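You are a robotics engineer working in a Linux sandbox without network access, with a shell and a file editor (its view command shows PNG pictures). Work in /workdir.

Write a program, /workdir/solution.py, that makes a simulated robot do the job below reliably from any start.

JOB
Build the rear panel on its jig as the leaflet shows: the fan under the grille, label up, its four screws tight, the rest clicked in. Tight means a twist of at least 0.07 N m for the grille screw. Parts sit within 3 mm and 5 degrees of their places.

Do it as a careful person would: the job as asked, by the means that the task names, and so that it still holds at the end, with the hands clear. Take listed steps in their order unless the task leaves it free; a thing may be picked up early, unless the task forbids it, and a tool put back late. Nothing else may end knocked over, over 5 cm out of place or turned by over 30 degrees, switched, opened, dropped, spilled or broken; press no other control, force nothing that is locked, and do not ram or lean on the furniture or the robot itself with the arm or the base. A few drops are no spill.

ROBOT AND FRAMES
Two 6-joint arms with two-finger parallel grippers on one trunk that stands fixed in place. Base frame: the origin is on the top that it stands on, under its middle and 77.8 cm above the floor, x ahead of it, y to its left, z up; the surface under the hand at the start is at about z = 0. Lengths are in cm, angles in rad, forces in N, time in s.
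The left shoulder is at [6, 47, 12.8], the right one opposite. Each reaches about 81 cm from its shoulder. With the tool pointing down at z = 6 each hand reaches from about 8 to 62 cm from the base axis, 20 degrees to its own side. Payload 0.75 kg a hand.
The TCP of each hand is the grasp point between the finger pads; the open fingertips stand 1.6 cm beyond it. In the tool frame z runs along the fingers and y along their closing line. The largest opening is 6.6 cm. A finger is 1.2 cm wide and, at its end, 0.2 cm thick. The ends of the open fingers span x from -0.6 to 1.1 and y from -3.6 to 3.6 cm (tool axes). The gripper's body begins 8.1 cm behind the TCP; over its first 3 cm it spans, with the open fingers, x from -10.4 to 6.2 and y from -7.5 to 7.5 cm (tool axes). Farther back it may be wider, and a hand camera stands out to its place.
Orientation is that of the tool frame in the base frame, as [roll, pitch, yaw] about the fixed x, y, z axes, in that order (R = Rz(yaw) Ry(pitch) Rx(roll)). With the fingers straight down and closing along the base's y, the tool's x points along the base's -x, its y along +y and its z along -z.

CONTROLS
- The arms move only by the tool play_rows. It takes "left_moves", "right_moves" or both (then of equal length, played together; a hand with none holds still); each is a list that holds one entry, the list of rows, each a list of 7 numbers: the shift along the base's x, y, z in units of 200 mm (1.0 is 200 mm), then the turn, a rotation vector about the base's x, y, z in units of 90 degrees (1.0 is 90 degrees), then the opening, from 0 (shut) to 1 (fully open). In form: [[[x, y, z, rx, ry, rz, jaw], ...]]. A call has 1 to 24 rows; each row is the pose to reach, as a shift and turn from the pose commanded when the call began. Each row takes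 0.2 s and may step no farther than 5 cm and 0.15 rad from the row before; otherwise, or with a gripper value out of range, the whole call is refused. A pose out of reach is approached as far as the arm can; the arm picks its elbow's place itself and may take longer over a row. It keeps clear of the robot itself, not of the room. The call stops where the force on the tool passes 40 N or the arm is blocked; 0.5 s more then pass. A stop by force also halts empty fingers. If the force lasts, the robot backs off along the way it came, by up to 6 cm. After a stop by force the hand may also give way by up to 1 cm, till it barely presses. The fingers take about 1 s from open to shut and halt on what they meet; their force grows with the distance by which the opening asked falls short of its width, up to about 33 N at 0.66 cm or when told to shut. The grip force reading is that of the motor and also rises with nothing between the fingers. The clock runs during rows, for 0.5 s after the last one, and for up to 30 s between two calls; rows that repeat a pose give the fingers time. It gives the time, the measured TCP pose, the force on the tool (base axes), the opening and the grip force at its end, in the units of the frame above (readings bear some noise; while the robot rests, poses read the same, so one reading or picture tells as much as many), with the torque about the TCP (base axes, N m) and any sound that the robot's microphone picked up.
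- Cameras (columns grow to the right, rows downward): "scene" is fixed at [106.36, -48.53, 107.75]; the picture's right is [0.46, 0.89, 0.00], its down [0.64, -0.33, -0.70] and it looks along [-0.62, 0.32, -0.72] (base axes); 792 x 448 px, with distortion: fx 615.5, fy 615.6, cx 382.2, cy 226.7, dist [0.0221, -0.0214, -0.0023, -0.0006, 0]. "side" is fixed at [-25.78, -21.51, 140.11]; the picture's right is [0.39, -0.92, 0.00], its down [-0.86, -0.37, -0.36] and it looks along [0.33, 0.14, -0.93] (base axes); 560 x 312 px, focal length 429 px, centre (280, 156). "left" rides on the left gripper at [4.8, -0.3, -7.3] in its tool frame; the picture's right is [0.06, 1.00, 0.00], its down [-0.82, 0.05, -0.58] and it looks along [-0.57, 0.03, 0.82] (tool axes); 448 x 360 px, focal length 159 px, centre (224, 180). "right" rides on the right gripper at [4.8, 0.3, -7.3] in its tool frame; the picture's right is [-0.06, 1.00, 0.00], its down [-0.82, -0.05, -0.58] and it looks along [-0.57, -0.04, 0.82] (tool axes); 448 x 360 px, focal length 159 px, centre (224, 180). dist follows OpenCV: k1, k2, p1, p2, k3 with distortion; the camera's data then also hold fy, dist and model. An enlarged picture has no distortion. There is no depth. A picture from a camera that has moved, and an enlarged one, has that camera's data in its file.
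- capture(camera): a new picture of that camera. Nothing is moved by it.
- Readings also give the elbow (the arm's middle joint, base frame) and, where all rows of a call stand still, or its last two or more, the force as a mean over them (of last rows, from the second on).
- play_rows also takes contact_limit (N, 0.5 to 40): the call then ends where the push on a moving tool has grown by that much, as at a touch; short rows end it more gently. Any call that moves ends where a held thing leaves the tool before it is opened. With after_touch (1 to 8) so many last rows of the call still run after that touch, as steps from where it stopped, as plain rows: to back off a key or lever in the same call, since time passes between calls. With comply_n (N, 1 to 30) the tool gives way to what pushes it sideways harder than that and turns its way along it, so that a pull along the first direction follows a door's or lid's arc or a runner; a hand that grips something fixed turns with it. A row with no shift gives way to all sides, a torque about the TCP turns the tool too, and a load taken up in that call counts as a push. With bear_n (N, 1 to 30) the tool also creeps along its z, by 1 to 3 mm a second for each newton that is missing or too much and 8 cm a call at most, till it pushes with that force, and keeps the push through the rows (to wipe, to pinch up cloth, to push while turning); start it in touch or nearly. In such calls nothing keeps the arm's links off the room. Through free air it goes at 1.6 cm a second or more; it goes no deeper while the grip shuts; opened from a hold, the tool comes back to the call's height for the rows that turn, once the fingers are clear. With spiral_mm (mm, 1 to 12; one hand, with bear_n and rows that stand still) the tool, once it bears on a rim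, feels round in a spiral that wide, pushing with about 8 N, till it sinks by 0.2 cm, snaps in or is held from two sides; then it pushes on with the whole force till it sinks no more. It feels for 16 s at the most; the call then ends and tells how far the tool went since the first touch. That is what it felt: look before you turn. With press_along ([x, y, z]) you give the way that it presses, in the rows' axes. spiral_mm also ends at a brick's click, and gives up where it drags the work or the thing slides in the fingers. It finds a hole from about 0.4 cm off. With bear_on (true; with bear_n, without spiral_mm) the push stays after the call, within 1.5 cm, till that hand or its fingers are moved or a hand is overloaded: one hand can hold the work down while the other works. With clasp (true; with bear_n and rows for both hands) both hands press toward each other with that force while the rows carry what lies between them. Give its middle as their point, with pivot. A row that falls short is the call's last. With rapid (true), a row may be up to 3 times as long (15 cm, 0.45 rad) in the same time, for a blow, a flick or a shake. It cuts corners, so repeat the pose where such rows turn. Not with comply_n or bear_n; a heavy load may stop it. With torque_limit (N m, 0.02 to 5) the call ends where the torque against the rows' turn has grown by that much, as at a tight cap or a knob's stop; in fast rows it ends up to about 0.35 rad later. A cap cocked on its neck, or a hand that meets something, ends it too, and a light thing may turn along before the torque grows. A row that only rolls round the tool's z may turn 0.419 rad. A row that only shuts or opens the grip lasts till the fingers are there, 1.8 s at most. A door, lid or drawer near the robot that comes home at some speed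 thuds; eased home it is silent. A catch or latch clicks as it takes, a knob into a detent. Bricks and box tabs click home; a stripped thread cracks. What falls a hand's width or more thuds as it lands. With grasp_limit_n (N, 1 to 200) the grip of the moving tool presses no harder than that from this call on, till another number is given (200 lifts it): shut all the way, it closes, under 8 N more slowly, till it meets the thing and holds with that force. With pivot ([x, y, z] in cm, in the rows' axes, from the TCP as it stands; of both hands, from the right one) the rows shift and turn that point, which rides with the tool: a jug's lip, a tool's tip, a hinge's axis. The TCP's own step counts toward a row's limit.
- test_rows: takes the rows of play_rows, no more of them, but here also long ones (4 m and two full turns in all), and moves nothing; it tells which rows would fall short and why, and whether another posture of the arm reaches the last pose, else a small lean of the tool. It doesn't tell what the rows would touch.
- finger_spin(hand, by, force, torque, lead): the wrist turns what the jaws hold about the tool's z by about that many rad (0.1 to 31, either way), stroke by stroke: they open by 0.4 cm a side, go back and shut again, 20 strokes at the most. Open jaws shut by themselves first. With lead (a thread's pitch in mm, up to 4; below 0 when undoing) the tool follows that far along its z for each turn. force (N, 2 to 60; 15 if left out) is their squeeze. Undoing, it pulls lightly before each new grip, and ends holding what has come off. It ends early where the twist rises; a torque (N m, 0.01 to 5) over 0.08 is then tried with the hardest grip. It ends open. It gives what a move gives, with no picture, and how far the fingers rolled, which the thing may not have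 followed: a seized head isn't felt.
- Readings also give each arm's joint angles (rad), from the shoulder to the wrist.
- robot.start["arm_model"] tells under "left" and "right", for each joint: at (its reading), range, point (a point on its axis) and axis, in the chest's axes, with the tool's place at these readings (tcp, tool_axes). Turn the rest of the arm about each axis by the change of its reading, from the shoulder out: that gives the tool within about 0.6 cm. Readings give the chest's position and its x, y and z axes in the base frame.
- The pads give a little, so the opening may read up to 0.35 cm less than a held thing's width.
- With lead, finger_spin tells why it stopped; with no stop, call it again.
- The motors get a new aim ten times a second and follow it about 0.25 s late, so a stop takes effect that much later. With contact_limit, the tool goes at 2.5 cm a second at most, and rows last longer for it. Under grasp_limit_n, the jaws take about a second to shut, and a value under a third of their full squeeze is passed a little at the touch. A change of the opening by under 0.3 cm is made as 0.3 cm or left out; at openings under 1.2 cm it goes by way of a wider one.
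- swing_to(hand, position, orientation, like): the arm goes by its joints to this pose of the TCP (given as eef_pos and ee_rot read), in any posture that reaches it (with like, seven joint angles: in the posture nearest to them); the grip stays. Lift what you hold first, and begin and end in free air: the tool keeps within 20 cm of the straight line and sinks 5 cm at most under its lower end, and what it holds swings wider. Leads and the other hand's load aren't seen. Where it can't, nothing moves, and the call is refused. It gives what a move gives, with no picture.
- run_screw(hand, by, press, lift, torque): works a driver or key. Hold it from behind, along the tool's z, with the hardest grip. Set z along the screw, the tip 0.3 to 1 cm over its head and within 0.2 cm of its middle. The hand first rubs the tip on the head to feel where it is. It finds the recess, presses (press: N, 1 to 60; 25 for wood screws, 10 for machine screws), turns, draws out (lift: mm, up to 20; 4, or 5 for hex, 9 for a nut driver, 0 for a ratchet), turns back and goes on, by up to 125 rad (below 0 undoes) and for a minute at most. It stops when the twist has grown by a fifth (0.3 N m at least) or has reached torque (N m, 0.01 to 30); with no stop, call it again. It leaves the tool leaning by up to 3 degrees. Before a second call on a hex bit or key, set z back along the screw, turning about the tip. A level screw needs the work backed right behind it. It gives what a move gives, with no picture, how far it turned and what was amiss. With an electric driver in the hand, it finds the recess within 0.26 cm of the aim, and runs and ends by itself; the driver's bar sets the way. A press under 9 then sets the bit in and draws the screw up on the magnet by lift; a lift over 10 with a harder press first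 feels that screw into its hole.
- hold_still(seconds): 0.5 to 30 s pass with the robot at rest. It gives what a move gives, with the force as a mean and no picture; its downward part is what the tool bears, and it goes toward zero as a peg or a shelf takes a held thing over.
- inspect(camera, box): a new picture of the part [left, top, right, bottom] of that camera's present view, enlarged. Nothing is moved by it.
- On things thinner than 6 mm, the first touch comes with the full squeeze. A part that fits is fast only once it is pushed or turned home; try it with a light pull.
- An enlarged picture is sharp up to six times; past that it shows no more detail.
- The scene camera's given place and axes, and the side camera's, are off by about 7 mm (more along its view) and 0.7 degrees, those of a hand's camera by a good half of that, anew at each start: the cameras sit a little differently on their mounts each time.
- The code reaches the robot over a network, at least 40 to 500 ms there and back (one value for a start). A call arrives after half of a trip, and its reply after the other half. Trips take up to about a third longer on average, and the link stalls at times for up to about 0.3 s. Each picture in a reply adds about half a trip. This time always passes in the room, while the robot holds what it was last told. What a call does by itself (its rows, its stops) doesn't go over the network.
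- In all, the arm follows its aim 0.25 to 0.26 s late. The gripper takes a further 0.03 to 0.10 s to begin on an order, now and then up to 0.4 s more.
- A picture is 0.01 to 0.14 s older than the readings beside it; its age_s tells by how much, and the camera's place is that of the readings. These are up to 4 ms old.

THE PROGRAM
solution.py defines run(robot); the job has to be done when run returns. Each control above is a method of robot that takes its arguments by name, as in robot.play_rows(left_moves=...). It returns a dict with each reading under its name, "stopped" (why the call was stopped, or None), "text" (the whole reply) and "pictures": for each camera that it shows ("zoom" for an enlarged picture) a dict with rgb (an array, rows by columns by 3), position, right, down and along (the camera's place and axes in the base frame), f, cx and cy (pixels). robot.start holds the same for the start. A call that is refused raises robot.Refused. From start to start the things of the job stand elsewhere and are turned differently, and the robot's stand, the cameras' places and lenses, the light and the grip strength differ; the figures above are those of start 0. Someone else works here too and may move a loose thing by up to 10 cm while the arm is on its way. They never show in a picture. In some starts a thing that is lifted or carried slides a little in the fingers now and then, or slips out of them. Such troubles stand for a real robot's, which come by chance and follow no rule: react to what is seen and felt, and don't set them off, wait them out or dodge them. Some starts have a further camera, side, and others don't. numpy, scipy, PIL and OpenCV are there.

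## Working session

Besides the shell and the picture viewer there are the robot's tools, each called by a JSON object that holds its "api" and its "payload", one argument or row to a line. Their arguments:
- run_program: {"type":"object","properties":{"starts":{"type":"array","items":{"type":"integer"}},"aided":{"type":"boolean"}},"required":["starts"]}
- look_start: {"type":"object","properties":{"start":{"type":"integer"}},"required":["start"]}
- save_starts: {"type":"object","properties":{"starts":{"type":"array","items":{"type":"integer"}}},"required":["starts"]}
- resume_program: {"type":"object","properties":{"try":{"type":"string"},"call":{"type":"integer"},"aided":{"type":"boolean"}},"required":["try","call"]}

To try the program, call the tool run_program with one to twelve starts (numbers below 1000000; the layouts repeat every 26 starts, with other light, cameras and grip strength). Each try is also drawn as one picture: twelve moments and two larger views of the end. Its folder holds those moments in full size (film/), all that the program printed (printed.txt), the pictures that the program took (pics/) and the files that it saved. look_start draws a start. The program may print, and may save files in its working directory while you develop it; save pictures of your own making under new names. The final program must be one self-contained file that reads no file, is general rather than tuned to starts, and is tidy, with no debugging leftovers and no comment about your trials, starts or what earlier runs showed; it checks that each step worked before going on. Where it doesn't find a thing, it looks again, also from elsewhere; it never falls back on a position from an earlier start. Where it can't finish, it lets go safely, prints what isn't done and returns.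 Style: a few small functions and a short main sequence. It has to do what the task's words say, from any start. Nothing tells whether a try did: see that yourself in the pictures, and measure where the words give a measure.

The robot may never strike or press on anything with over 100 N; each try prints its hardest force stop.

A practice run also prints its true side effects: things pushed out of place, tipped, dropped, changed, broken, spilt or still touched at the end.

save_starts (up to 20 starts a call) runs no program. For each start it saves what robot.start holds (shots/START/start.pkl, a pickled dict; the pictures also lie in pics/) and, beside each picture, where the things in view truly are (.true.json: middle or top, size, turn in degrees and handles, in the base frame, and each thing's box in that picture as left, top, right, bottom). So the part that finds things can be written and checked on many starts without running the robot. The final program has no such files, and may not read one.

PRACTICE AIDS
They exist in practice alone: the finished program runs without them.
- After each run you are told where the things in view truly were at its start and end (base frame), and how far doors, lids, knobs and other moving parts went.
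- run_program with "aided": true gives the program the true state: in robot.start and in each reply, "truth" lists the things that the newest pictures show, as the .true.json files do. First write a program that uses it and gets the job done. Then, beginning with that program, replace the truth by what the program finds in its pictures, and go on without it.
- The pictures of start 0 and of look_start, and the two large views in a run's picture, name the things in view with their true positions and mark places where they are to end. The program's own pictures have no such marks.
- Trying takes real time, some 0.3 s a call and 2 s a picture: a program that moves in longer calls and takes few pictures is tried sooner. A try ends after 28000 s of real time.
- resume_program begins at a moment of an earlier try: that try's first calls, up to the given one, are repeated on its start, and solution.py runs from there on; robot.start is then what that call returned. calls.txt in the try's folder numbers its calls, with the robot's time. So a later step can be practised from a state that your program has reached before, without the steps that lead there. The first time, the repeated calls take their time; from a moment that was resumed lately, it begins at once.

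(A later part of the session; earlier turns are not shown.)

{"api": "run_program", "payload": {
  "starts": [0,1,2,3,4,5,6,7,8,9,10,11],
  "aided": true
}}

```text
start 0: the program ran to its end; ended at 510 s after 211 calls; force stops 0; side effects: none; picture: runs/054_start0/film.png
truly, at the start (base frame, cm): exhaust fan middle [15.1, -4.4, 1.3], turned -85.0 degrees; rear panel middle [40.4, 1.8, 0.8], turned -90.0 degrees; grille screw middle [32.8, -8.6, 0.7], turned 41.0 degrees; grille screw middle [26.7, -5.8, 1.4], turned -34.0 degrees; grille screw middle [36.3, -19.0, 0.4], turned 0.0 degrees; power inlet middle [33.5, 45.3, 1.3], turned 176.0 degrees; snap-in rocker middle [25.5, 34.8, 0.8], turned -49.0 degrees; port blank middle [33.0, 25.5, 0.9], turned -155.0 degrees; grommet middle [22.8, -46.9, 0.7], turned 113.0 degrees; grommet middle [14.6, -30.0, 0.7], turned 161.0 degrees; slot blank middle [49.0, 23.5, 0.9], turned -67.0 degrees; slot blank middle [40.6, 37.5, 0.9], turned 177.0 degrees; slot blank middle [21.9, 27.4, 0.9], turned -115.0 degrees; slot blank middle [17.6, 15.4, 0.9], turned -177.0 degrees; cross screwdriver middle [34.5, -28.6, 10.1], turned -90.0 degrees; rear panel leaflet middle [59.3, -2.6, 13.3], turned -89.0 degrees
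truly, at the end (base frame, cm): exhaust fan middle [15.1, -4.4, 1.3], turned -85.0 degrees; rear panel middle [40.4, 1.8, 0.8], turned -90.0 degrees; grille screw middle [26.7, -5.8, 1.4], turned -34.0 degrees; grille screw middle [36.3, -19.0, 0.4], turned 0.0 degrees; power inlet middle [33.5, 45.3, 1.3], turned 176.0 degrees; snap-in rocker middle [25.5, 34.8, 0.8], turned -49.0 degrees; port blank middle [33.0, 25.5, 0.9], turned -155.0 degrees; grommet middle [22.8, -46.9, 0.7], turned 113.0 degrees; grommet middle [14.6, -30.0, 0.7], turned 161.0 degrees; slot blank middle [49.0, 23.5, 0.9], turned -67.0 degrees; slot blank middle [40.6, 37.5, 0.9], turned 177.0 degrees; slot blank middle [21.9, 27.4, 0.9], turned -115.0 degrees; slot blank middle [17.6, 15.4, 0.9], turned -177.0 degrees; electric cross screwdriver middle [34.4, -37.3, 15.9], turned -90.0 degrees; way bar (green end pushed in: it drives in; red: o middle [33.9, -37.3, 10.8], slid to 0.5 (shut -0.5, open 0.5); cross screwdriver middle [34.5, -28.6, 10.1], turned -90.0 degrees
truly, parts that move: way bar (green end pushed in: it drives in; red: o slides from -5 (shut) to 5 (open) mm: 5 at the start, 5 to 5 on the way, 5 at the end; exhaust fan rotor turns from 0 (shut) to 360 (open) degrees: 0 at the start, 0 to 0 on the way, 0 at the end
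[211] missing [] (array([ 0.72,  0.13, -0.  ]), []) [('jig', array([26.5, -1.9]), -90), ('leaf', array([59.8, -2.2]), -90), ('driv', array([ 35.8, -32.8]), -90), ('scre', array([ 21.5, -28.8]), -90)]
real 204 s, 211 calls

start 1: the program ran to its end; ended at 389 s after 159 calls; force stops 0; side effects: none; picture: runs/054_start1/film.png
truly, at the start (base frame, cm): exhaust fan middle [8.3, 15.4, 1.3], turned -27.0 degrees; rear panel middle [42.3, 10.1, 0.8], turned -86.0 degrees; grille screw middle [11.7, -6.6, 0.4], turned -133.0 degrees; grille screw middle [15.2, -9.6, 0.4], turned -131.0 degrees; grille screw middle [4.7, -21.3, 0.4], turned -16.0 degrees; power inlet middle [29.9, 48.1, 1.3], turned -120.0 degrees; snap-in rocker middle [6.3, 32.8, 0.8], turned 10.0 degrees; port blank middle [45.8, 38.3, 0.9], turned -70.0 degrees; grommet middle [12.2, -15.3, 0.7], turned 167.0 degrees; grommet middle [25.5, -29.4, 0.7], turned 157.0 degrees; slot blank middle [37.4, 34.0, 0.9], turned -176.0 degrees; slot blank middle [21.8, 52.3, 0.9], turned 44.0 degrees; slot blank middle [43.6, 56.5, 0.9], turned 78.0 degrees; slot blank middle [17.7, 31.5, 0.9], turned 57.0 degrees; electric cross screwdriver middle [34.4, -27.3, 15.9], turned -90.0 degrees; way bar (green end pushed in: it drives in; red: o middle [33.9, -27.3, 10.8], slid to 0.5 (shut -0.5, open 0.5)
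truly, at the end (base frame, cm): exhaust fan middle [8.3, 15.4, 1.3], turned -27.0 degrees; rear panel middle [42.3, 10.1, 0.8], turned -86.0 degrees; grille screw middle [11.7, -6.6, 0.4], turned -133.0 degrees; grille screw middle [15.2, -9.6, 0.4], turned -131.0 degrees; grille screw middle [4.7, -21.3, 0.4], turned -16.0 degrees; power inlet middle [29.9, 48.1, 1.3], turned -120.0 degrees; snap-in rocker middle [6.3, 32.8, 0.8], turned 10.0 degrees; port blank middle [45.8, 38.3, 0.9], turned -70.0 degrees; grommet middle [12.2, -15.3, 0.7], turned 167.0 degrees; grommet middle [25.5, -29.4, 0.7], turned 157.0 degrees; slot blank middle [37.4, 34.0, 0.9], turned -176.0 degrees; slot blank middle [21.8, 52.3, 0.9], turned 44.0 degrees; slot blank middle [43.6, 56.5, 0.9], turned 78.0 degrees; slot blank middle [17.7, 31.5, 0.9], turned 57.0 degrees; electric cross screwdriver middle [34.4, -27.3, 15.9], turned -90.0 degrees; way bar (green end pushed in: it drives in; red: o middle [33.9, -27.3, 10.8], slid to 0.5 (shut -0.5, open 0.5)
truly, parts that move: way bar (green end pushed in: it drives in; red: o slides from -5 (shut) to 5 (open) mm: 5 at the start, 5 to 5 on the way, 5 at the end; exhaust fan rotor turns from 0 (shut) to 360 (open) degrees: 0 at the start, 0 to 0 on the way, 0 at the end; electric cross screwdriver shaft turns from 0 (shut) to 360 (open) degrees: 0 at the start, 0 to 0 on the way, 0 at the end
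[159] missing [] (array([-0.43, -0.12, -0.  ]), ['screw at [ 1.2 56.6  0.4] off 59.73 cm 28 deg']) [('jig', array([25.4,  7.9]), -90), ('leaf', array([61.5, 10.8]), -90), ('driv', array([ 34.5, -22.8]), -90), ('scre', array([ 20.2, -18.8]), -90)]
real 173 s, 159 calls

start 2: the program ran to its end; ended at 428 s after 201 calls; force stops 0; side effects: none; picture: runs/054_start2/film.png
truly, at the start (base frame, cm): exhaust fan middle [10.2, -1.2, 1.3], turned -179.0 degrees; rear panel middle [41.4, -1.6, 0.8], turned -87.0 degrees; grille screw middle [28.4, -8.6, 1.4], turned 108.0 degrees; grille screw middle [0.2, -12.2, 0.4], turned 9.0 degrees; grille screw middle [26.9, -4.4, 1.4], turned -161.0 degrees; power inlet middle [10.0, 11.9, 1.3], turned 58.0 degrees; snap-in rocker middle [24.8, 33.8, 0.8], turned 32.0 degrees; port blank middle [53.3, 27.6, 0.9], turned 126.0 degrees; grommet middle [15.5, -12.5, 0.7], turned -99.0 degrees; grommet middle [13.9, -29.7, 0.7], turned 71.0 degrees; slot blank middle [31.3, 27.4, 0.9], turned -28.0 degrees; slot blank middle [39.0, 25.4, 0.9], turned -149.0 degrees; slot blank middle [14.8, 18.6, 0.9], turned 4.0 degrees; slot blank middle [20.5, 26.6, 0.9], turned 14.0 degrees; cross screwdriver middle [34.5, -28.6, 10.1], turned -90.0 degrees; rear panel leaflet middle [61.4, -9.9, 13.3], turned -84.0 degrees
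truly, at the end (base frame, cm): exhaust fan middle [10.2, -1.2, 1.3], turned -179.0 degrees; rear panel middle [41.4, -1.6, 0.8], turned -87.0 degrees; grille screw middle [28.4, -8.6, 1.4], turned 108.0 degrees; grille screw middle [0.2, -12.2, 0.4], turned 9.0 degrees; grille screw middle [26.9, -4.4, 1.4], turned -161.0 degrees; power inlet middle [10.0, 11.9, 1.3], turned 58.0 degrees; snap-in rocker middle [24.8, 33.8, 0.8], turned 32.0 degrees; port blank middle [53.3, 27.6, 0.9], turned 126.0 degrees; grommet middle [15.5, -12.5, 0.7], turned -99.0 degrees; grommet middle [13.9, -29.7, 0.7], turned 71.0 degrees; slot blank middle [31.3, 27.4, 0.9], turned -28.0 degrees; slot blank middle [39.0, 25.4, 0.9], turned -149.0 degrees; slot blank middle [14.8, 18.6, 0.9], turned 4.0 degrees; slot blank middle [20.5, 26.6, 0.9], turned 14.0 degrees; electric cross screwdriver middle [34.4, -37.3, 15.9], turned -90.0 degrees; way bar (green end pushed in: it drives in; red: o middle [33.9, -37.3, 10.8], slid to 0.5 (shut -0.5, open 0.5)
truly, parts that move: way bar (green end pushed in: it drives in; red: o slides from -5 (shut) to 5 (open) mm: 5 at the start, 5 to 5 on the way, 5 at the end; exhaust fan rotor turns from 0 (shut) to 360 (open) degrees: 0 at the start, 0 to 0 on the way, 0 at the end
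[201] missing [] (array([ 0.25, -0.13, -0.  ]), []) [('jig', array([26.1, -2.1]), -90), ('leaf', array([61.5, -9.5]), -84), ('driv', array([ 35.2, -33. ]), -90), ('scre', array([ 21., -29.]), -90)]
real 192 s, 201 calls

start 3: the program ran to its end; ended at 443 s after 197 calls; force stops 0; side effects: none; picture: runs/054_start3/film.png
truly, at the start (base frame, cm): exhaust fan middle [22.2, 39.6, 1.3], turned 93.0 degrees; rear panel middle [41.8, 6.5, 0.8], turned 97.0 degrees; grille screw middle [13.2, 7.9, 0.4], turned -125.0 degrees; grille screw middle [25.7, -15.0, 0.4], turned -159.0 degrees; grille screw middle [0.0, -17.8, 0.4], turned -108.0 degrees; grille screw middle [28.2, -6.0, 1.4], turned -106.0 degrees; power inlet middle [32.0, 48.8, 1.3], turned 50.0 degrees; snap-in rocker middle [20.8, 31.4, 0.8], turned -99.0 degrees; port blank middle [25.6, 58.1, 0.9], turned -132.0 degrees; grommet middle [4.3, -6.8, 0.7], turned 54.0 degrees; grommet middle [12.5, -25.4, 0.7], turned -145.0 degrees; slot blank middle [46.6, 33.4, 0.9], turned -95.0 degrees; slot blank middle [35.6, 30.1, 0.9], turned -179.0 degrees; slot blank middle [13.8, 17.3, 0.9], turned 131.0 degrees; slot blank middle [54.9, 39.2, 0.9], turned 83.0 degrees; electric cross screwdriver middle [34.4, -27.3, 15.9], turned -90.0 degrees
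truly, at the end (base frame, cm): exhaust fan middle [22.2, 39.6, 1.3], turned 93.0 degrees; rear panel middle [41.8, 6.5, 0.8], turned 97.0 degrees; grille screw middle [13.2, 7.9, 0.4], turned -125.0 degrees; grille screw middle [25.7, -15.0, 0.4], turned -159.0 degrees; grille screw middle [0.0, -17.8, 0.4], turned -108.0 degrees; grille screw middle [28.2, -6.0, 1.4], turned -106.0 degrees; power inlet middle [32.0, 48.8, 1.3], turned 50.0 degrees; snap-in rocker middle [20.8, 31.4, 0.8], turned -99.0 degrees; port blank middle [25.6, 58.1, 0.9], turned -132.0 degrees; grommet middle [4.3, -6.8, 0.7], turned 54.0 degrees; grommet middle [12.5, -25.4, 0.7], turned -145.0 degrees; slot blank middle [46.6, 33.4, 0.9], turned -95.0 degrees; slot blank middle [35.6, 30.1, 0.9], turned -179.0 degrees; slot blank middle [13.8, 17.3, 0.9], turned 131.0 degrees; slot blank middle [54.9, 39.2, 0.9], turned 83.0 degrees; electric cross screwdriver middle [34.4, -27.3, 15.9], turned -90.0 degrees
truly, parts that move: exhaust fan rotor turns from 0 (shut) to 360 (open) degrees: 0 at the start, 0 to 0 on the way, 0 at the end; way bar (green end pushed in: it drives in; red: o slides from -5 (shut) to 5 (open) mm: 5 at the start, 5 to 5 on the way, 5 at the end
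[197] missing [] (array([ 0.33, -0.08, -0.02]), ['screw at [ 26.  -15.1   0.4] off 0.08 cm 43 deg', 'screw at [  0.2 -17.8   0.4] off 0.14 cm 42 deg']) [('jig', array([26.1,  7.9]), -90), ('leaf', array([62.8,  5.8]), -88), ('driv', array([ 35. , -22.8]), -90), ('scre', array([ 20.8, -19. ]), -90)]
real 184 s, 197 calls

start 4: the program ran to its end; ended at 397 s after 178 calls; force stops 0; side effects: none; picture: runs/054_start4/film.png
truly, at the start (base frame, cm): exhaust fan middle [5.7, 30.4, 1.3], turned 145.0 degrees; rear panel middle [41.2, 3.8, 0.8], turned -86.0 degrees; grille screw middle [27.6, 5.2, 1.4], turned -136.0 degrees; grille screw middle [23.3, -2.0, 1.4], turned -174.0 degrees; grille screw middle [25.8, 1.2, 1.4], turned -179.0 degrees; power inlet middle [13.7, 19.8, 1.3], turned 90.0 degrees; snap-in rocker middle [39.5, 28.3, 0.8], turned 61.0 degrees; port blank middle [21.9, 33.5, 0.9], turned 6.0 degrees; grommet middle [14.2, -18.1, 0.7], turned -18.0 degrees; grommet middle [12.8, -28.6, 0.7], turned 8.0 degrees; slot blank middle [38.3, 43.0, 0.9], turned -77.0 degrees; slot blank middle [50.4, 27.8, 0.9], turned 177.0 degrees; slot blank middle [6.5, 10.7, 0.9], turned 15.0 degrees; slot blank middle [33.5, 26.1, 0.9], turned 151.0 degrees; cross screwdriver middle [34.5, -28.6, 10.1], turned -90.0 degrees; rear panel leaflet middle [61.9, -1.5, 13.3], turned -95.0 degrees
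truly, at the end (base frame, cm): exhaust fan middle [5.7, 30.4, 1.3], turned 145.0 degrees; rear panel middle [41.2, 3.8, 0.8], turned -86.0 degrees; grille screw middle [27.6, 5.2, 1.4], turned -136.0 degrees; grille screw middle [16.6, -37.9, 0.4], turned -152.0 degrees; power inlet middle [13.7, 19.8, 1.3], turned 90.0 degrees; snap-in rocker middle [39.5, 28.3, 0.8], turned 61.0 degrees; port blank middle [21.9, 33.5, 0.9], turned 6.0 degrees; grommet middle [14.2, -18.1, 0.7], turned -18.0 degrees; grommet middle [12.8, -28.6, 0.7], turned 8.0 degrees; slot blank middle [38.3, 43.0, 0.9], turned -77.0 degrees; slot blank middle [50.4, 27.8, 0.9], turned 177.0 degrees; slot blank middle [6.5, 10.7, 0.9], turned 15.0 degrees; slot blank middle [33.5, 26.1, 0.9], turned 151.0 degrees; electric cross screwdriver middle [34.4, -37.3, 15.9], turned -90.0 degrees; way bar (green end pushed in: it drives in; red: o middle [33.9, -37.3, 10.8], slid to 0.5 (shut -0.5, open 0.5); cross screwdriver middle [34.5, -28.6, 10.1], turned -90.0 degrees
truly, parts that move: way bar (green end pushed in: it drives in; red: o slides from -5 (shut) to 5 (open) mm: 5 at the start, 5 to 5 on the way, 5 at the end; exhaust fan rotor turns from 0 (shut) to 360 (open) degrees: 0 at the start, 0 to 0 on the way, 0 at the end; electric cross screwdriver shaft turns from 0 (shut) to 360 (open) degrees: 0 at the start, 0 to 0 on the way, 0 at the end
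[178] missing [] (array([-0.63,  0.19, -0.04]), ['panel at [40.9  4.1  0.8] off 0.40 cm 1 deg', 'screw at [ 0.9 56.5  0.7] off 57.40 cm 105 deg', 'screw at [ 1.  37.1  0.4] off 41.03 cm 14 deg', 'screw at [25.5  1.4  1.4] off 0.35 cm 1 deg', 'grommet at [ 14.1 -18.    0.8] off 0.58 cm 2 deg', 'grommet at [ 12.8 -28.4   0.8] off 0.66 cm 6 deg', 'slot blank at [ 6.2 10.6  0.9] off 0.44 cm 1 deg']) [('jig', array([25.6, -1.8]), -89), ('leaf', array([61.5, -0.8]), -94), ('driv', array([ 35. , -32.2]), -90), ('scre', array([ 20.8, -28.8]), -90)]
real 182 s, 178 calls

start 5: the program ran to its end; ended at 434 s after 215 calls; force stops 0; side effects: none; picture: runs/054_start5/film.png
truly, at the start (base frame, cm): exhaust fan middle [29.9, 38.7, 1.3], turned -150.0 degrees; rear panel middle [39.8, 2.8, 0.8], turned -93.0 degrees; grille screw middle [14.8, -22.4, 0.4], turned 128.0 degrees; grille screw middle [12.2, -4.1, 0.4], turned 27.0 degrees; grille screw middle [2.3, -18.2, 0.4], turned 84.0 degrees; grille screw middle [25.7, -18.8, 0.4], turned -121.0 degrees; power inlet middle [11.5, 19.2, 1.3], turned -43.0 degrees; snap-in rocker middle [37.5, 40.1, 0.8], turned 69.0 degrees; port blank middle [40.1, 27.3, 0.9], turned -101.0 degrees; grommet middle [26.9, -34.0, 0.7], turned -10.0 degrees; grommet middle [4.3, -13.1, 0.7], turned -69.0 degrees; slot blank middle [22.2, 29.3, 0.9], turned -39.0 degrees; slot blank middle [32.6, 26.0, 0.9], turned -10.0 degrees; slot blank middle [10.1, 4.2, 0.9], turned 99.0 degrees; slot blank middle [47.1, 35.9, 0.9], turned -14.0 degrees; cross screwdriver middle [34.5, -23.6, 10.1], turned -90.0 degrees
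truly, at the end (base frame, cm): exhaust fan middle [29.9, 38.7, 1.3], turned -150.0 degrees; rear panel middle [39.8, 2.8, 0.8], turned -93.0 degrees; grille screw middle [12.2, -4.1, 0.4], turned 27.0 degrees; grille screw middle [25.7, -18.8, 0.4], turned -121.0 degrees; power inlet middle [11.5, 19.2, 1.3], turned -43.0 degrees; snap-in rocker middle [37.5, 40.1, 0.8], turned 69.0 degrees; port blank middle [40.1, 27.3, 0.9], turned -101.0 degrees; grommet middle [26.9, -34.0, 0.7], turned -10.0 degrees; grommet middle [4.3, -13.1, 0.7], turned -69.0 degrees; slot blank middle [22.2, 29.3, 0.9], turned -39.0 degrees; slot blank middle [32.6, 26.0, 0.9], turned -10.0 degrees; slot blank middle [10.1, 4.2, 0.9], turned 99.0 degrees; slot blank middle [47.1, 35.9, 0.9], turned -14.0 degrees; electric cross screwdriver middle [34.4, -32.3, 15.9], turned -90.0 degrees; way bar (green end pushed in: it drives in; red: o middle [33.9, -32.3, 10.8], slid to 0.5 (shut -0.5, open 0.5); electric cross screwdriver shaft middle [34.5, -32.3, 5.5], turned to 0.0 degrees (shut 0.0, open 360.0)
truly, parts that move: way bar (green end pushed in: it drives in; red: o slides from -5 (shut) to 5 (open) mm: 5 at the start, 5 to 5 on the way, 5 at the end; exhaust fan rotor turns from 0 (shut) to 360 (open) degrees: 0 at the start, 0 to 0 on the way, 0 at the end; electric cross screwdriver shaft turns from 0 (shut) to 360 (open) degrees: 0 at the start, 0 to 0 on the way, 0 at the end
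[215] missing [] (array([-0.14,  0.09, -0.03]), ['screw at [ 25.6 -18.6   0.4] off 0.15 cm 43 deg']) [('jig', array([25.7,  3.1]), -90), ('leaf', array([61.2, -4.2]), -84), ('driv', array([ 34.8, -27.5]), -90), ('scre', array([ 20.5, -23.8]), -90)]
real 187 s, 215 calls

start 6: the program ran to its end; ended at 369 s after 162 calls; force stops 0; side effects: none; picture: runs/054_start6/film.png
truly, at the start (base frame, cm): exhaust fan middle [4.9, 19.2, 1.3], turned -162.0 degrees; rear panel middle [40.2, 0.1, 0.8], turned -87.0 degrees; grille screw middle [17.8, -37.0, 0.4], turned 123.0 degrees; grille screw middle [14.1, -30.9, 0.4], turned -140.0 degrees; power inlet middle [12.8, 1.0, 1.3], turned 135.0 degrees; snap-in rocker middle [28.7, 30.1, 0.8], turned 176.0 degrees; port blank middle [17.9, 37.4, 0.9], turned 165.0 degrees; grommet middle [9.4, -24.9, 0.7], turned -124.0 degrees; grommet middle [11.7, -14.0, 0.7], turned -7.0 degrees; slot blank middle [9.7, 10.2, 0.9], turned 55.0 degrees; slot blank middle [22.8, 26.5, 0.9], turned 29.0 degrees; slot blank middle [40.0, 24.7, 0.9], turned 139.0 degrees; slot blank middle [13.0, 27.7, 0.9], turned -29.0 degrees; cross screwdriver middle [34.5, -28.6, 10.1], turned -90.0 degrees; electric cross screwdriver middle [34.4, -37.3, 15.9], turned -90.0 degrees; way bar (green end pushed in: it drives in; red: o middle [33.9, -37.3, 10.8], slid to 0.5 (shut -0.5, open 0.5)
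truly, at the end (base frame, cm): exhaust fan middle [4.9, 19.2, 1.3], turned -162.0 degrees; rear panel middle [40.2, 0.1, 0.8], turned -87.0 degrees; grille screw middle [17.8, -37.0, 0.4], turned 123.0 degrees; grille screw middle [14.1, -30.9, 0.4], turned -140.0 degrees; power inlet middle [12.8, 1.0, 1.3], turned 135.0 degrees; snap-in rocker middle [28.7, 30.1, 0.8], turned 176.0 degrees; port blank middle [17.9, 37.4, 0.9], turned 165.0 degrees; grommet middle [9.4, -24.9, 0.7], turned -124.0 degrees; grommet middle [11.7, -14.0, 0.7], turned -7.0 degrees; slot blank middle [9.7, 10.2, 0.9], turned 55.0 degrees; slot blank middle [22.8, 26.5, 0.9], turned 29.0 degrees; slot blank middle [40.0, 24.7, 0.9], turned 139.0 degrees; slot blank middle [13.0, 27.7, 0.9], turned -29.0 degrees; electric cross screwdriver middle [34.4, -37.3, 15.9], turned -90.0 degrees; way bar (green end pushed in: it drives in; red: o middle [33.9, -37.3, 10.8], slid to 0.5 (shut -0.5, open 0.5); cross screwdriver middle [34.5, -28.6, 10.1], turned -90.0 degrees
truly, parts that move: way bar (green end pushed in: it drives in; red: o slides from -5 (shut) to 5 (open) mm: 5 at the start, 5 to 5 on the way, 5 at the end; exhaust fan rotor turns from 0 (shut) to 360 (open) degrees: 0 at the start, 0 to 0 on the way, 0 at the end; electric cross screwdriver shaft turns from 0 (shut) to 360 (open) degrees: 0 at the start, 0 to 0 on the way, 0 at the end
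[162] missing [] (array([ 0.09, -0.05, -0.  ]), ['screw at [-0.3 66.2  0.7] off 76.03 cm 105 deg', 'rocker at [ 7.7 12.   1.1] off 27.75 cm 87 deg', 'screw at [16.1 42.6  0.4] off 53.01 cm 38 deg']) [('jig', array([25.9, -2.1]), -90), ('leaf', array([61.8, -1.5]), -86), ('driv', array([ 34.8, -32.8]), -90), ('scre', array([ 20.8, -29. ]), -90)]
real 169 s, 162 calls

start 7: the program ran to its end; ended at 1041 s after 976 calls; force stops 0; side effects: none; picture: runs/054_start7/film.png
truly, at the start (base frame, cm): exhaust fan middle [20.7, 55.1, 1.3], turned -133.0 degrees; rear panel middle [42.9, 9.8, 0.8], turned -88.0 degrees; grille screw middle [15.3, -14.0, 0.4], turned -124.0 degrees; grille screw middle [14.7, -3.8, 0.4], turned -139.0 degrees; grille screw middle [27.1, 15.3, 1.4], turned 121.0 degrees; grille screw middle [9.9, -17.3, 0.4], turned 66.0 degrees; power inlet middle [31.0, 47.0, 1.3], turned 43.0 degrees; snap-in rocker middle [22.8, 47.7, 0.8], turned 55.0 degrees; port blank middle [29.0, 35.9, 0.9], turned 40.0 degrees; grommet middle [44.8, -16.2, 0.7], turned -168.0 degrees; grommet middle [42.4, -11.0, 0.7], turned 121.0 degrees; slot blank middle [5.0, 21.8, 0.9], turned 78.0 degrees; slot blank middle [9.4, 13.1, 0.9], turned -109.0 degrees; slot blank middle [14.1, 34.8, 0.9], turned -112.0 degrees; slot blank middle [39.0, 40.1, 0.9], turned 169.0 degrees; electric cross screwdriver middle [34.4, -27.3, 15.9], turned -90.0 degrees
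truly, at the end (base frame, cm): exhaust fan middle [20.7, 55.1, 1.3], turned -133.0 degrees; rear panel middle [42.9, 9.8, 0.8], turned -88.0 degrees; grille screw middle [15.3, -14.0, 0.4], turned -124.0 degrees; grille screw middle [14.7, -3.8, 0.4], turned -139.0 degrees; grille screw middle [27.1, 15.3, 1.4], turned 121.0 degrees; grille screw middle [9.9, -17.3, 0.4], turned 66.0 degrees; power inlet middle [31.0, 47.0, 1.3], turned 43.0 degrees; snap-in rocker middle [22.8, 47.7, 0.8], turned 55.0 degrees; port blank middle [29.0, 35.9, 0.9], turned 40.0 degrees; grommet middle [44.8, -16.2, 0.7], turned -168.0 degrees; grommet middle [42.4, -11.0, 0.7], turned 121.0 degrees; slot blank middle [5.0, 21.8, 0.9], turned 78.0 degrees; slot blank middle [9.4, 13.1, 0.9], turned -109.0 degrees; slot blank middle [14.1, 34.8, 0.9], turned -112.0 degrees; slot blank middle [39.0, 40.1, 0.9], turned 169.0 degrees; exhaust fan rotor middle [20.7, 55.1, 1.2], turned to 0.0 degrees (shut 0.0, open 360.0)
truly, parts that move: exhaust fan rotor turns from 0 (shut) to 360 (open) degrees: 0 at the start, 0 to 0 on the way, 0 at the end
Traceback (most recent call last):
  File "solution.py", line 1368, in run
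    try: experiment(Spy(robot))
         ~~~~~~~~~~^^^^^^^^^^^^
  File "solution.py", line 1417, in experiment
    for a in arms: park(a)
                   ~~~~^^^
  File "solution.py", line 633, in park
    arm.travel(pose((28, -47 * arm.sign, 31)) @ DOWN)
    ~~~~~~~~~~^^^^^^^^^^^^^^^^^^^^^^^^^^^^^^^^^^^^^^^
  File "solution.py", line 571, in travel
    park(self.other)
    ~~~~^^^^^^^^^^^^
  File "solution.py", line 633, in park
    arm.travel(pose((28, -47 * arm.sign, 31)) @ DOWN)
    ~~~~~~~~~~^^^^^^^^^^^^^^^^^^^^^^^^^^^^^^^^^^^^^^^
  File "solution.py", line 576, in travel
    raise Trouble('the %s arm cannot get there' % self.side)
<run_path>.Trouble: the right arm cannot get there

real 373 s, 976 calls

start 8: the program ran to its end; ended at 365 s after 165 calls; force stops 0; side effects: none; picture: runs/054_start8/film.png
truly, at the start (base frame, cm): exhaust fan middle [22.5, 42.4, 1.3], turned -157.0 degrees; rear panel middle [41.2, -2.4, 0.8], turned -92.0 degrees; grille screw middle [26.9, -13.0, 1.4], turned -131.0 degrees; grille screw middle [26.2, -6.8, 1.4], turned 118.0 degrees; grille screw middle [18.2, -13.3, 0.7], turned 163.0 degrees; grille screw middle [28.8, -16.1, 1.4], turned 51.0 degrees; power inlet middle [24.0, 19.4, 1.3], turned -136.0 degrees; snap-in rocker middle [10.1, 0.2, 0.8], turned 54.0 degrees; port blank middle [35.7, 28.9, 0.9], turned -4.0 degrees; grommet middle [40.9, -25.3, 0.7], turned -29.0 degrees; grommet middle [14.5, -30.4, 0.7], turned 46.0 degrees; slot blank middle [5.5, 29.2, 0.9], turned 147.0 degrees; slot blank middle [39.5, 23.1, 0.9], turned 105.0 degrees; slot blank middle [37.2, 18.1, 0.9], turned -86.0 degrees; slot blank middle [5.3, 17.6, 0.9], turned -29.0 degrees; cross screwdriver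 middle [34.5, -28.6, 10.1], turned -90.0 degrees
truly, at the end (base frame, cm): exhaust fan middle [22.5, 42.4, 1.3], turned -157.0 degrees; rear panel middle [41.2, -2.4, 0.8], turned -92.0 degrees; grille screw middle [26.9, -13.0, 1.4], turned -131.0 degrees; grille screw middle [26.2, -6.8, 1.4], turned 118.0 degrees; grille screw middle [18.2, -13.3, 0.7], turned 163.0 degrees; grille screw middle [28.8, -16.1, 1.4], turned 51.0 degrees; power inlet middle [24.0, 19.4, 1.3], turned -136.0 degrees; snap-in rocker middle [10.1, 0.2, 0.8], turned 54.0 degrees; port blank middle [35.7, 28.9, 0.9], turned -4.0 degrees; grommet middle [40.9, -25.3, 0.7], turned -29.0 degrees; grommet middle [14.5, -30.4, 0.7], turned 46.0 degrees; slot blank middle [5.5, 29.2, 0.9], turned 147.0 degrees; slot blank middle [39.5, 23.1, 0.9], turned 105.0 degrees; slot blank middle [37.2, 18.1, 0.9], turned -86.0 degrees; slot blank middle [5.3, 17.6, 0.9], turned -29.0 degrees; electric cross screwdriver middle [34.4, -37.3, 15.9], turned -90.0 degrees
truly, parts that move: exhaust fan rotor turns from 0 (shut) to 360 (open) degrees: 0 at the start, 0 to 0 on the way, 0 at the end; way bar (green end pushed in: it drives in; red: o slides from -5 (shut) to 5 (open) mm: 5 at the start, 5 to 5 on the way, 5 at the end
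[165] missing [] (array([ 0.25,  0.19, -0.  ]), ['screw at [15.8 42.9  0.7] off 50.67 cm 105 deg']) [('jig', array([26.2, -1.8]), -90), ('leaf', array([63.5,  3.2]), -90), ('driv', array([ 35.5, -32.5]), -90), ('scre', array([ 21.2, -28.8]), -90)]
real 165 s, 165 calls

start 9: the program ran to its end; ended at 354 s after 163 calls; force stops 0; side effects: none; picture: runs/054_start9/film.png
truly, at the start (base frame, cm): exhaust fan middle [7.0, 12.8, 1.3], turned 135.0 degrees; rear panel middle [42.0, 4.3, 0.8], turned -85.0 degrees; grille screw middle [33.2, 3.5, 0.7], turned -12.0 degrees; power inlet middle [41.6, 32.3, 1.3], turned 7.0 degrees; snap-in rocker middle [34.7, 41.9, 0.8], turned 156.0 degrees; port blank middle [23.9, 40.1, 0.9], turned 179.0 degrees; grommet middle [9.4, -33.1, 0.7], turned 62.0 degrees; grommet middle [17.3, -33.3, 0.7], turned 127.0 degrees; slot blank middle [40.1, 48.7, 0.9], turned 40.0 degrees; slot blank middle [18.3, 30.6, 0.9], turned -72.0 degrees; slot blank middle [57.6, 30.6, 0.9], turned -121.0 degrees; slot blank middle [31.5, 31.0, 0.9], turned -94.0 degrees; cross screwdriver middle [34.5, -23.6, 10.1], turned -90.0 degrees; electric cross screwdriver middle [34.4, -32.3, 15.9], turned -90.0 degrees; way bar (green end pushed in: it drives in; red: o middle [33.9, -32.3, 10.8], slid to 0.5 (shut -0.5, open 0.5); rear panel leaflet middle [61.0, 0.4, 13.3], turned -88.0 degrees
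truly, at the end (base frame, cm): exhaust fan middle [7.0, 12.8, 1.3], turned 135.0 degrees; rear panel middle [42.0, 4.3, 0.8], turned -85.0 degrees; grille screw middle [33.2, 3.5, 0.7], turned -12.0 degrees; grille screw middle [18.4, -9.0, 0.4], turned -120.0 degrees; power inlet middle [41.6, 32.3, 1.3], turned 7.0 degrees; snap-in rocker middle [34.7, 41.9, 0.8], turned 156.0 degrees; port blank middle [23.9, 40.1, 0.9], turned 179.0 degrees; grommet middle [9.4, -33.1, 0.7], turned 62.0 degrees; grommet middle [17.3, -33.3, 0.7], turned 127.0 degrees; slot blank middle [40.1, 48.7, 0.9], turned 40.0 degrees; slot blank middle [18.3, 30.6, 0.9], turned -72.0 degrees; slot blank middle [57.6, 30.6, 0.9], turned -121.0 degrees; slot blank middle [31.5, 31.0, 0.9], turned -94.0 degrees; electric cross screwdriver middle [34.4, -32.3, 15.9], turned -90.0 degrees; way bar (green end pushed in: it drives in; red: o middle [33.9, -32.3, 10.8], slid to 0.5 (shut -0.5, open 0.5); electric cross screwdriver shaft middle [34.5, -32.3, 5.5], turned to 0.0 degrees (shut 0.0, open 360.0)
truly, parts that move: way bar (green end pushed in: it drives in; red: o slides from -5 (shut) to 5 (open) mm: 5 at the start, 5 to 5 on the way, 5 at the end; electric cross screwdriver shaft turns from 0 (shut) to 360 (open) degrees: 0 at the start, 0 to 0 on the way, 0 at the end; exhaust fan rotor turns from 0 (shut) to 360 (open) degrees: 0 at the start, 0 to 0 on the way, 0 at the end
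[163] missing [] (array([-0.39, -0.02, -0.  ]), ['screw at [17.9 -9.   0.4] off 0.07 cm 42 deg', 'screw at [ 1.3 56.5  0.4] off 61.15 cm 1 deg']) [('jig', array([25.4,  3. ]), -90), ('leaf', array([60.5,  0.2]), -90), ('driv', array([ 34.2, -27.8]), -90), ('scre', array([ 20.2, -24. ]), -90)]
real 158 s, 163 calls

start 10: the program ran to its end; ended at 383 s after 162 calls; force stops 0; side effects: none; picture: runs/054_start10/film.png
truly, at the start (base frame, cm): exhaust fan middle [9.2, 9.7, 1.3], turned -4.0 degrees; rear panel middle [43.2, 6.9, 0.8], turned -91.0 degrees; grille screw middle [33.7, -6.0, 0.4], turned 163.0 degrees; grille screw middle [24.7, -37.5, 0.4], turned -147.0 degrees; grille screw middle [22.3, -3.3, 1.4], turned -142.0 degrees; grille screw middle [4.3, -34.5, 0.4], turned 136.0 degrees; power inlet middle [23.6, 35.0, 1.3], turned 88.0 degrees; snap-in rocker middle [18.2, 22.6, 0.8], turned -137.0 degrees; port blank middle [30.7, 27.1, 0.9], turned -73.0 degrees; grommet middle [4.9, -8.6, 0.7], turned 150.0 degrees; grommet middle [15.7, -13.6, 0.7], turned 123.0 degrees; slot blank middle [44.9, 38.4, 0.9], turned -176.0 degrees; slot blank middle [12.9, -0.5, 0.9], turned 152.0 degrees; slot blank middle [22.2, 49.4, 0.9], turned 151.0 degrees; slot blank middle [3.1, 30.9, 0.9], turned 103.0 degrees; cross screwdriver middle [34.5, -28.6, 10.1], turned -90.0 degrees
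truly, at the end (base frame, cm): exhaust fan middle [9.2, 9.7, 1.3], turned -4.0 degrees; rear panel middle [43.2, 6.9, 0.8], turned -91.0 degrees; grille screw middle [33.7, -6.0, 0.4], turned 163.0 degrees; grille screw middle [24.7, -37.5, 0.4], turned -147.0 degrees; grille screw middle [4.3, -34.5, 0.4], turned 136.0 degrees; power inlet middle [23.6, 35.0, 1.3], turned 88.0 degrees; snap-in rocker middle [18.2, 22.6, 0.8], turned -137.0 degrees; port blank middle [30.7, 27.1, 0.9], turned -73.0 degrees; grommet middle [4.9, -8.6, 0.7], turned 150.0 degrees; grommet middle [15.7, -13.6, 0.7], turned 123.0 degrees; slot blank middle [44.9, 38.4, 0.9], turned -176.0 degrees; slot blank middle [12.9, -0.5, 0.9], turned 152.0 degrees; slot blank middle [22.2, 49.4, 0.9], turned 151.0 degrees; slot blank middle [3.1, 30.9, 0.9], turned 103.0 degrees; electric cross screwdriver middle [34.4, -37.3, 15.9], turned -90.0 degrees; way bar (green end pushed in: it drives in; red: o middle [33.9, -37.3, 10.8], slid to 0.5 (shut -0.5, open 0.5)
truly, parts that move: way bar (green end pushed in: it drives in; red: o slides from -5 (shut) to 5 (open) mm: 5 at the start, 5 to 5 on the way, 5 at the end; exhaust fan rotor turns from 0 (shut) to 360 (open) degrees: 0 at the start, 0 to 0 on the way, 0 at the end; electric cross screwdriver shaft turns from 0 (shut) to 360 (open) degrees: 0 at the start, 0 to 0 on the way, 0 at the end
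[162] missing [] (array([-0.11,  0.49, -0.02]), ['screw at [ 1.  57.   0.4] off 63.41 cm 2 deg', 'slot blank at [ 2.8 31.1  0.9] off 0.39 cm 1 deg', 'slot blank at [21.7 50.   0.8] off 0.43 cm 0 deg', 'slot blank at [44.5 39.2  0.7] off 0.46 cm 1 deg', 'screw at [33.8 -5.4  0.4] off 0.28 cm 18 deg', 'screw at [ 25.2 -37.    0.4] off 0.64 cm 1 deg', 'grommet at [ 5.  -8.4  0.7] off 0.39 cm 0 deg']) [('jig', array([25.8, -1.5]), -89), ('leaf', array([60. , -2.8]), -90), ('driv', array([ 35.2, -32.2]), -90), ('scre', array([ 21. , -28.5]), -90)]
real 167 s, 162 calls

start 11: the program ran to its end; ended at 357 s after 160 calls; force stops 0; side effects: none; picture: runs/054_start11/film.png
truly, at the start (base frame, cm): exhaust fan middle [9.7, 22.2, 1.3], turned -160.0 degrees; rear panel middle [42.0, 3.0, 0.8], turned -95.0 degrees; grille screw middle [28.8, -0.7, 1.4], turned 128.0 degrees; power inlet middle [16.9, 19.7, 1.3], turned 174.0 degrees; snap-in rocker middle [24.5, 20.4, 0.8], turned 10.0 degrees; port blank middle [50.1, 28.7, 0.9], turned 12.0 degrees; grommet middle [11.1, -14.3, 0.7], turned -102.0 degrees; grommet middle [2.4, -30.5, 0.7], turned -140.0 degrees; slot blank middle [27.7, 28.0, 0.9], turned 173.0 degrees; slot blank middle [20.8, 28.0, 0.9], turned -40.0 degrees; slot blank middle [10.9, 11.5, 0.9], turned 8.0 degrees; slot blank middle [23.4, 46.2, 0.9], turned -28.0 degrees; cross screwdriver middle [34.5, -28.6, 10.1], turned -90.0 degrees; rear panel leaflet middle [62.9, -4.5, 13.3], turned -91.0 degrees; exhaust fan rotor middle [9.7, 22.2, 1.2], turned to 0.0 degrees (shut 0.0, open 360.0); electric cross screwdriver middle [34.4, -37.3, 15.9], turned -90.0 degrees
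truly, at the end (base frame, cm): exhaust fan middle [9.7, 22.2, 1.3], turned -160.0 degrees; rear panel middle [42.0, 3.0, 0.8], turned -95.0 degrees; power inlet middle [16.9, 19.7, 1.3], turned 174.0 degrees; snap-in rocker middle [24.5, 20.4, 0.8], turned 10.0 degrees; port blank middle [50.1, 28.7, 0.9], turned 12.0 degrees; grommet middle [11.1, -14.3, 0.7], turned -102.0 degrees; grommet middle [2.4, -30.5, 0.7], turned -140.0 degrees; slot blank middle [27.7, 28.0, 0.9], turned 173.0 degrees; slot blank middle [20.8, 28.0, 0.9], turned -40.0 degrees; slot blank middle [10.9, 11.5, 0.9], turned 8.0 degrees; slot blank middle [23.4, 46.2, 0.9], turned -28.0 degrees; electric cross screwdriver middle [34.4, -37.3, 15.9], turned -90.0 degrees; way bar (green end pushed in: it drives in; red: o middle [33.9, -37.3, 10.8], slid to 0.5 (shut -0.5, open 0.5); cross screwdriver middle [34.5, -28.6, 10.1], turned -90.0 degrees; exhaust fan rotor middle [9.7, 22.2, 1.2], turned to 0.0 degrees (shut 0.0, open 360.0)
truly, parts that move: exhaust fan rotor turns from 0 (shut) to 360 (open) degrees: 0 at the start, 0 to 0 on the way, 0 at the end; way bar (green end pushed in: it drives in; red: o slides from -5 (shut) to 5 (open) mm: 5 at the start, 5 to 5 on the way, 5 at the end; electric cross screwdriver shaft turns from 0 (shut) to 360 (open) degrees: 0 at the start, 0 to 0 on the way, 0 at the end
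[160] missing [] (array([-0.74, -0.06, -0.04]), ['screw at [ 0.9 56.7  0.4] off 63.55 cm 12 deg', 'screw at [ 36.6 -16.6   0.4] off 0.03 cm 42 deg']) [('jig', array([25.1, -2.1]), -90), ('leaf', array([62. , -4.5]), -90), ('driv', array([ 34.2, -32.8]), -90), ('scre', array([ 20., -29.]), -90)]
real 165 s, 160 calls
```

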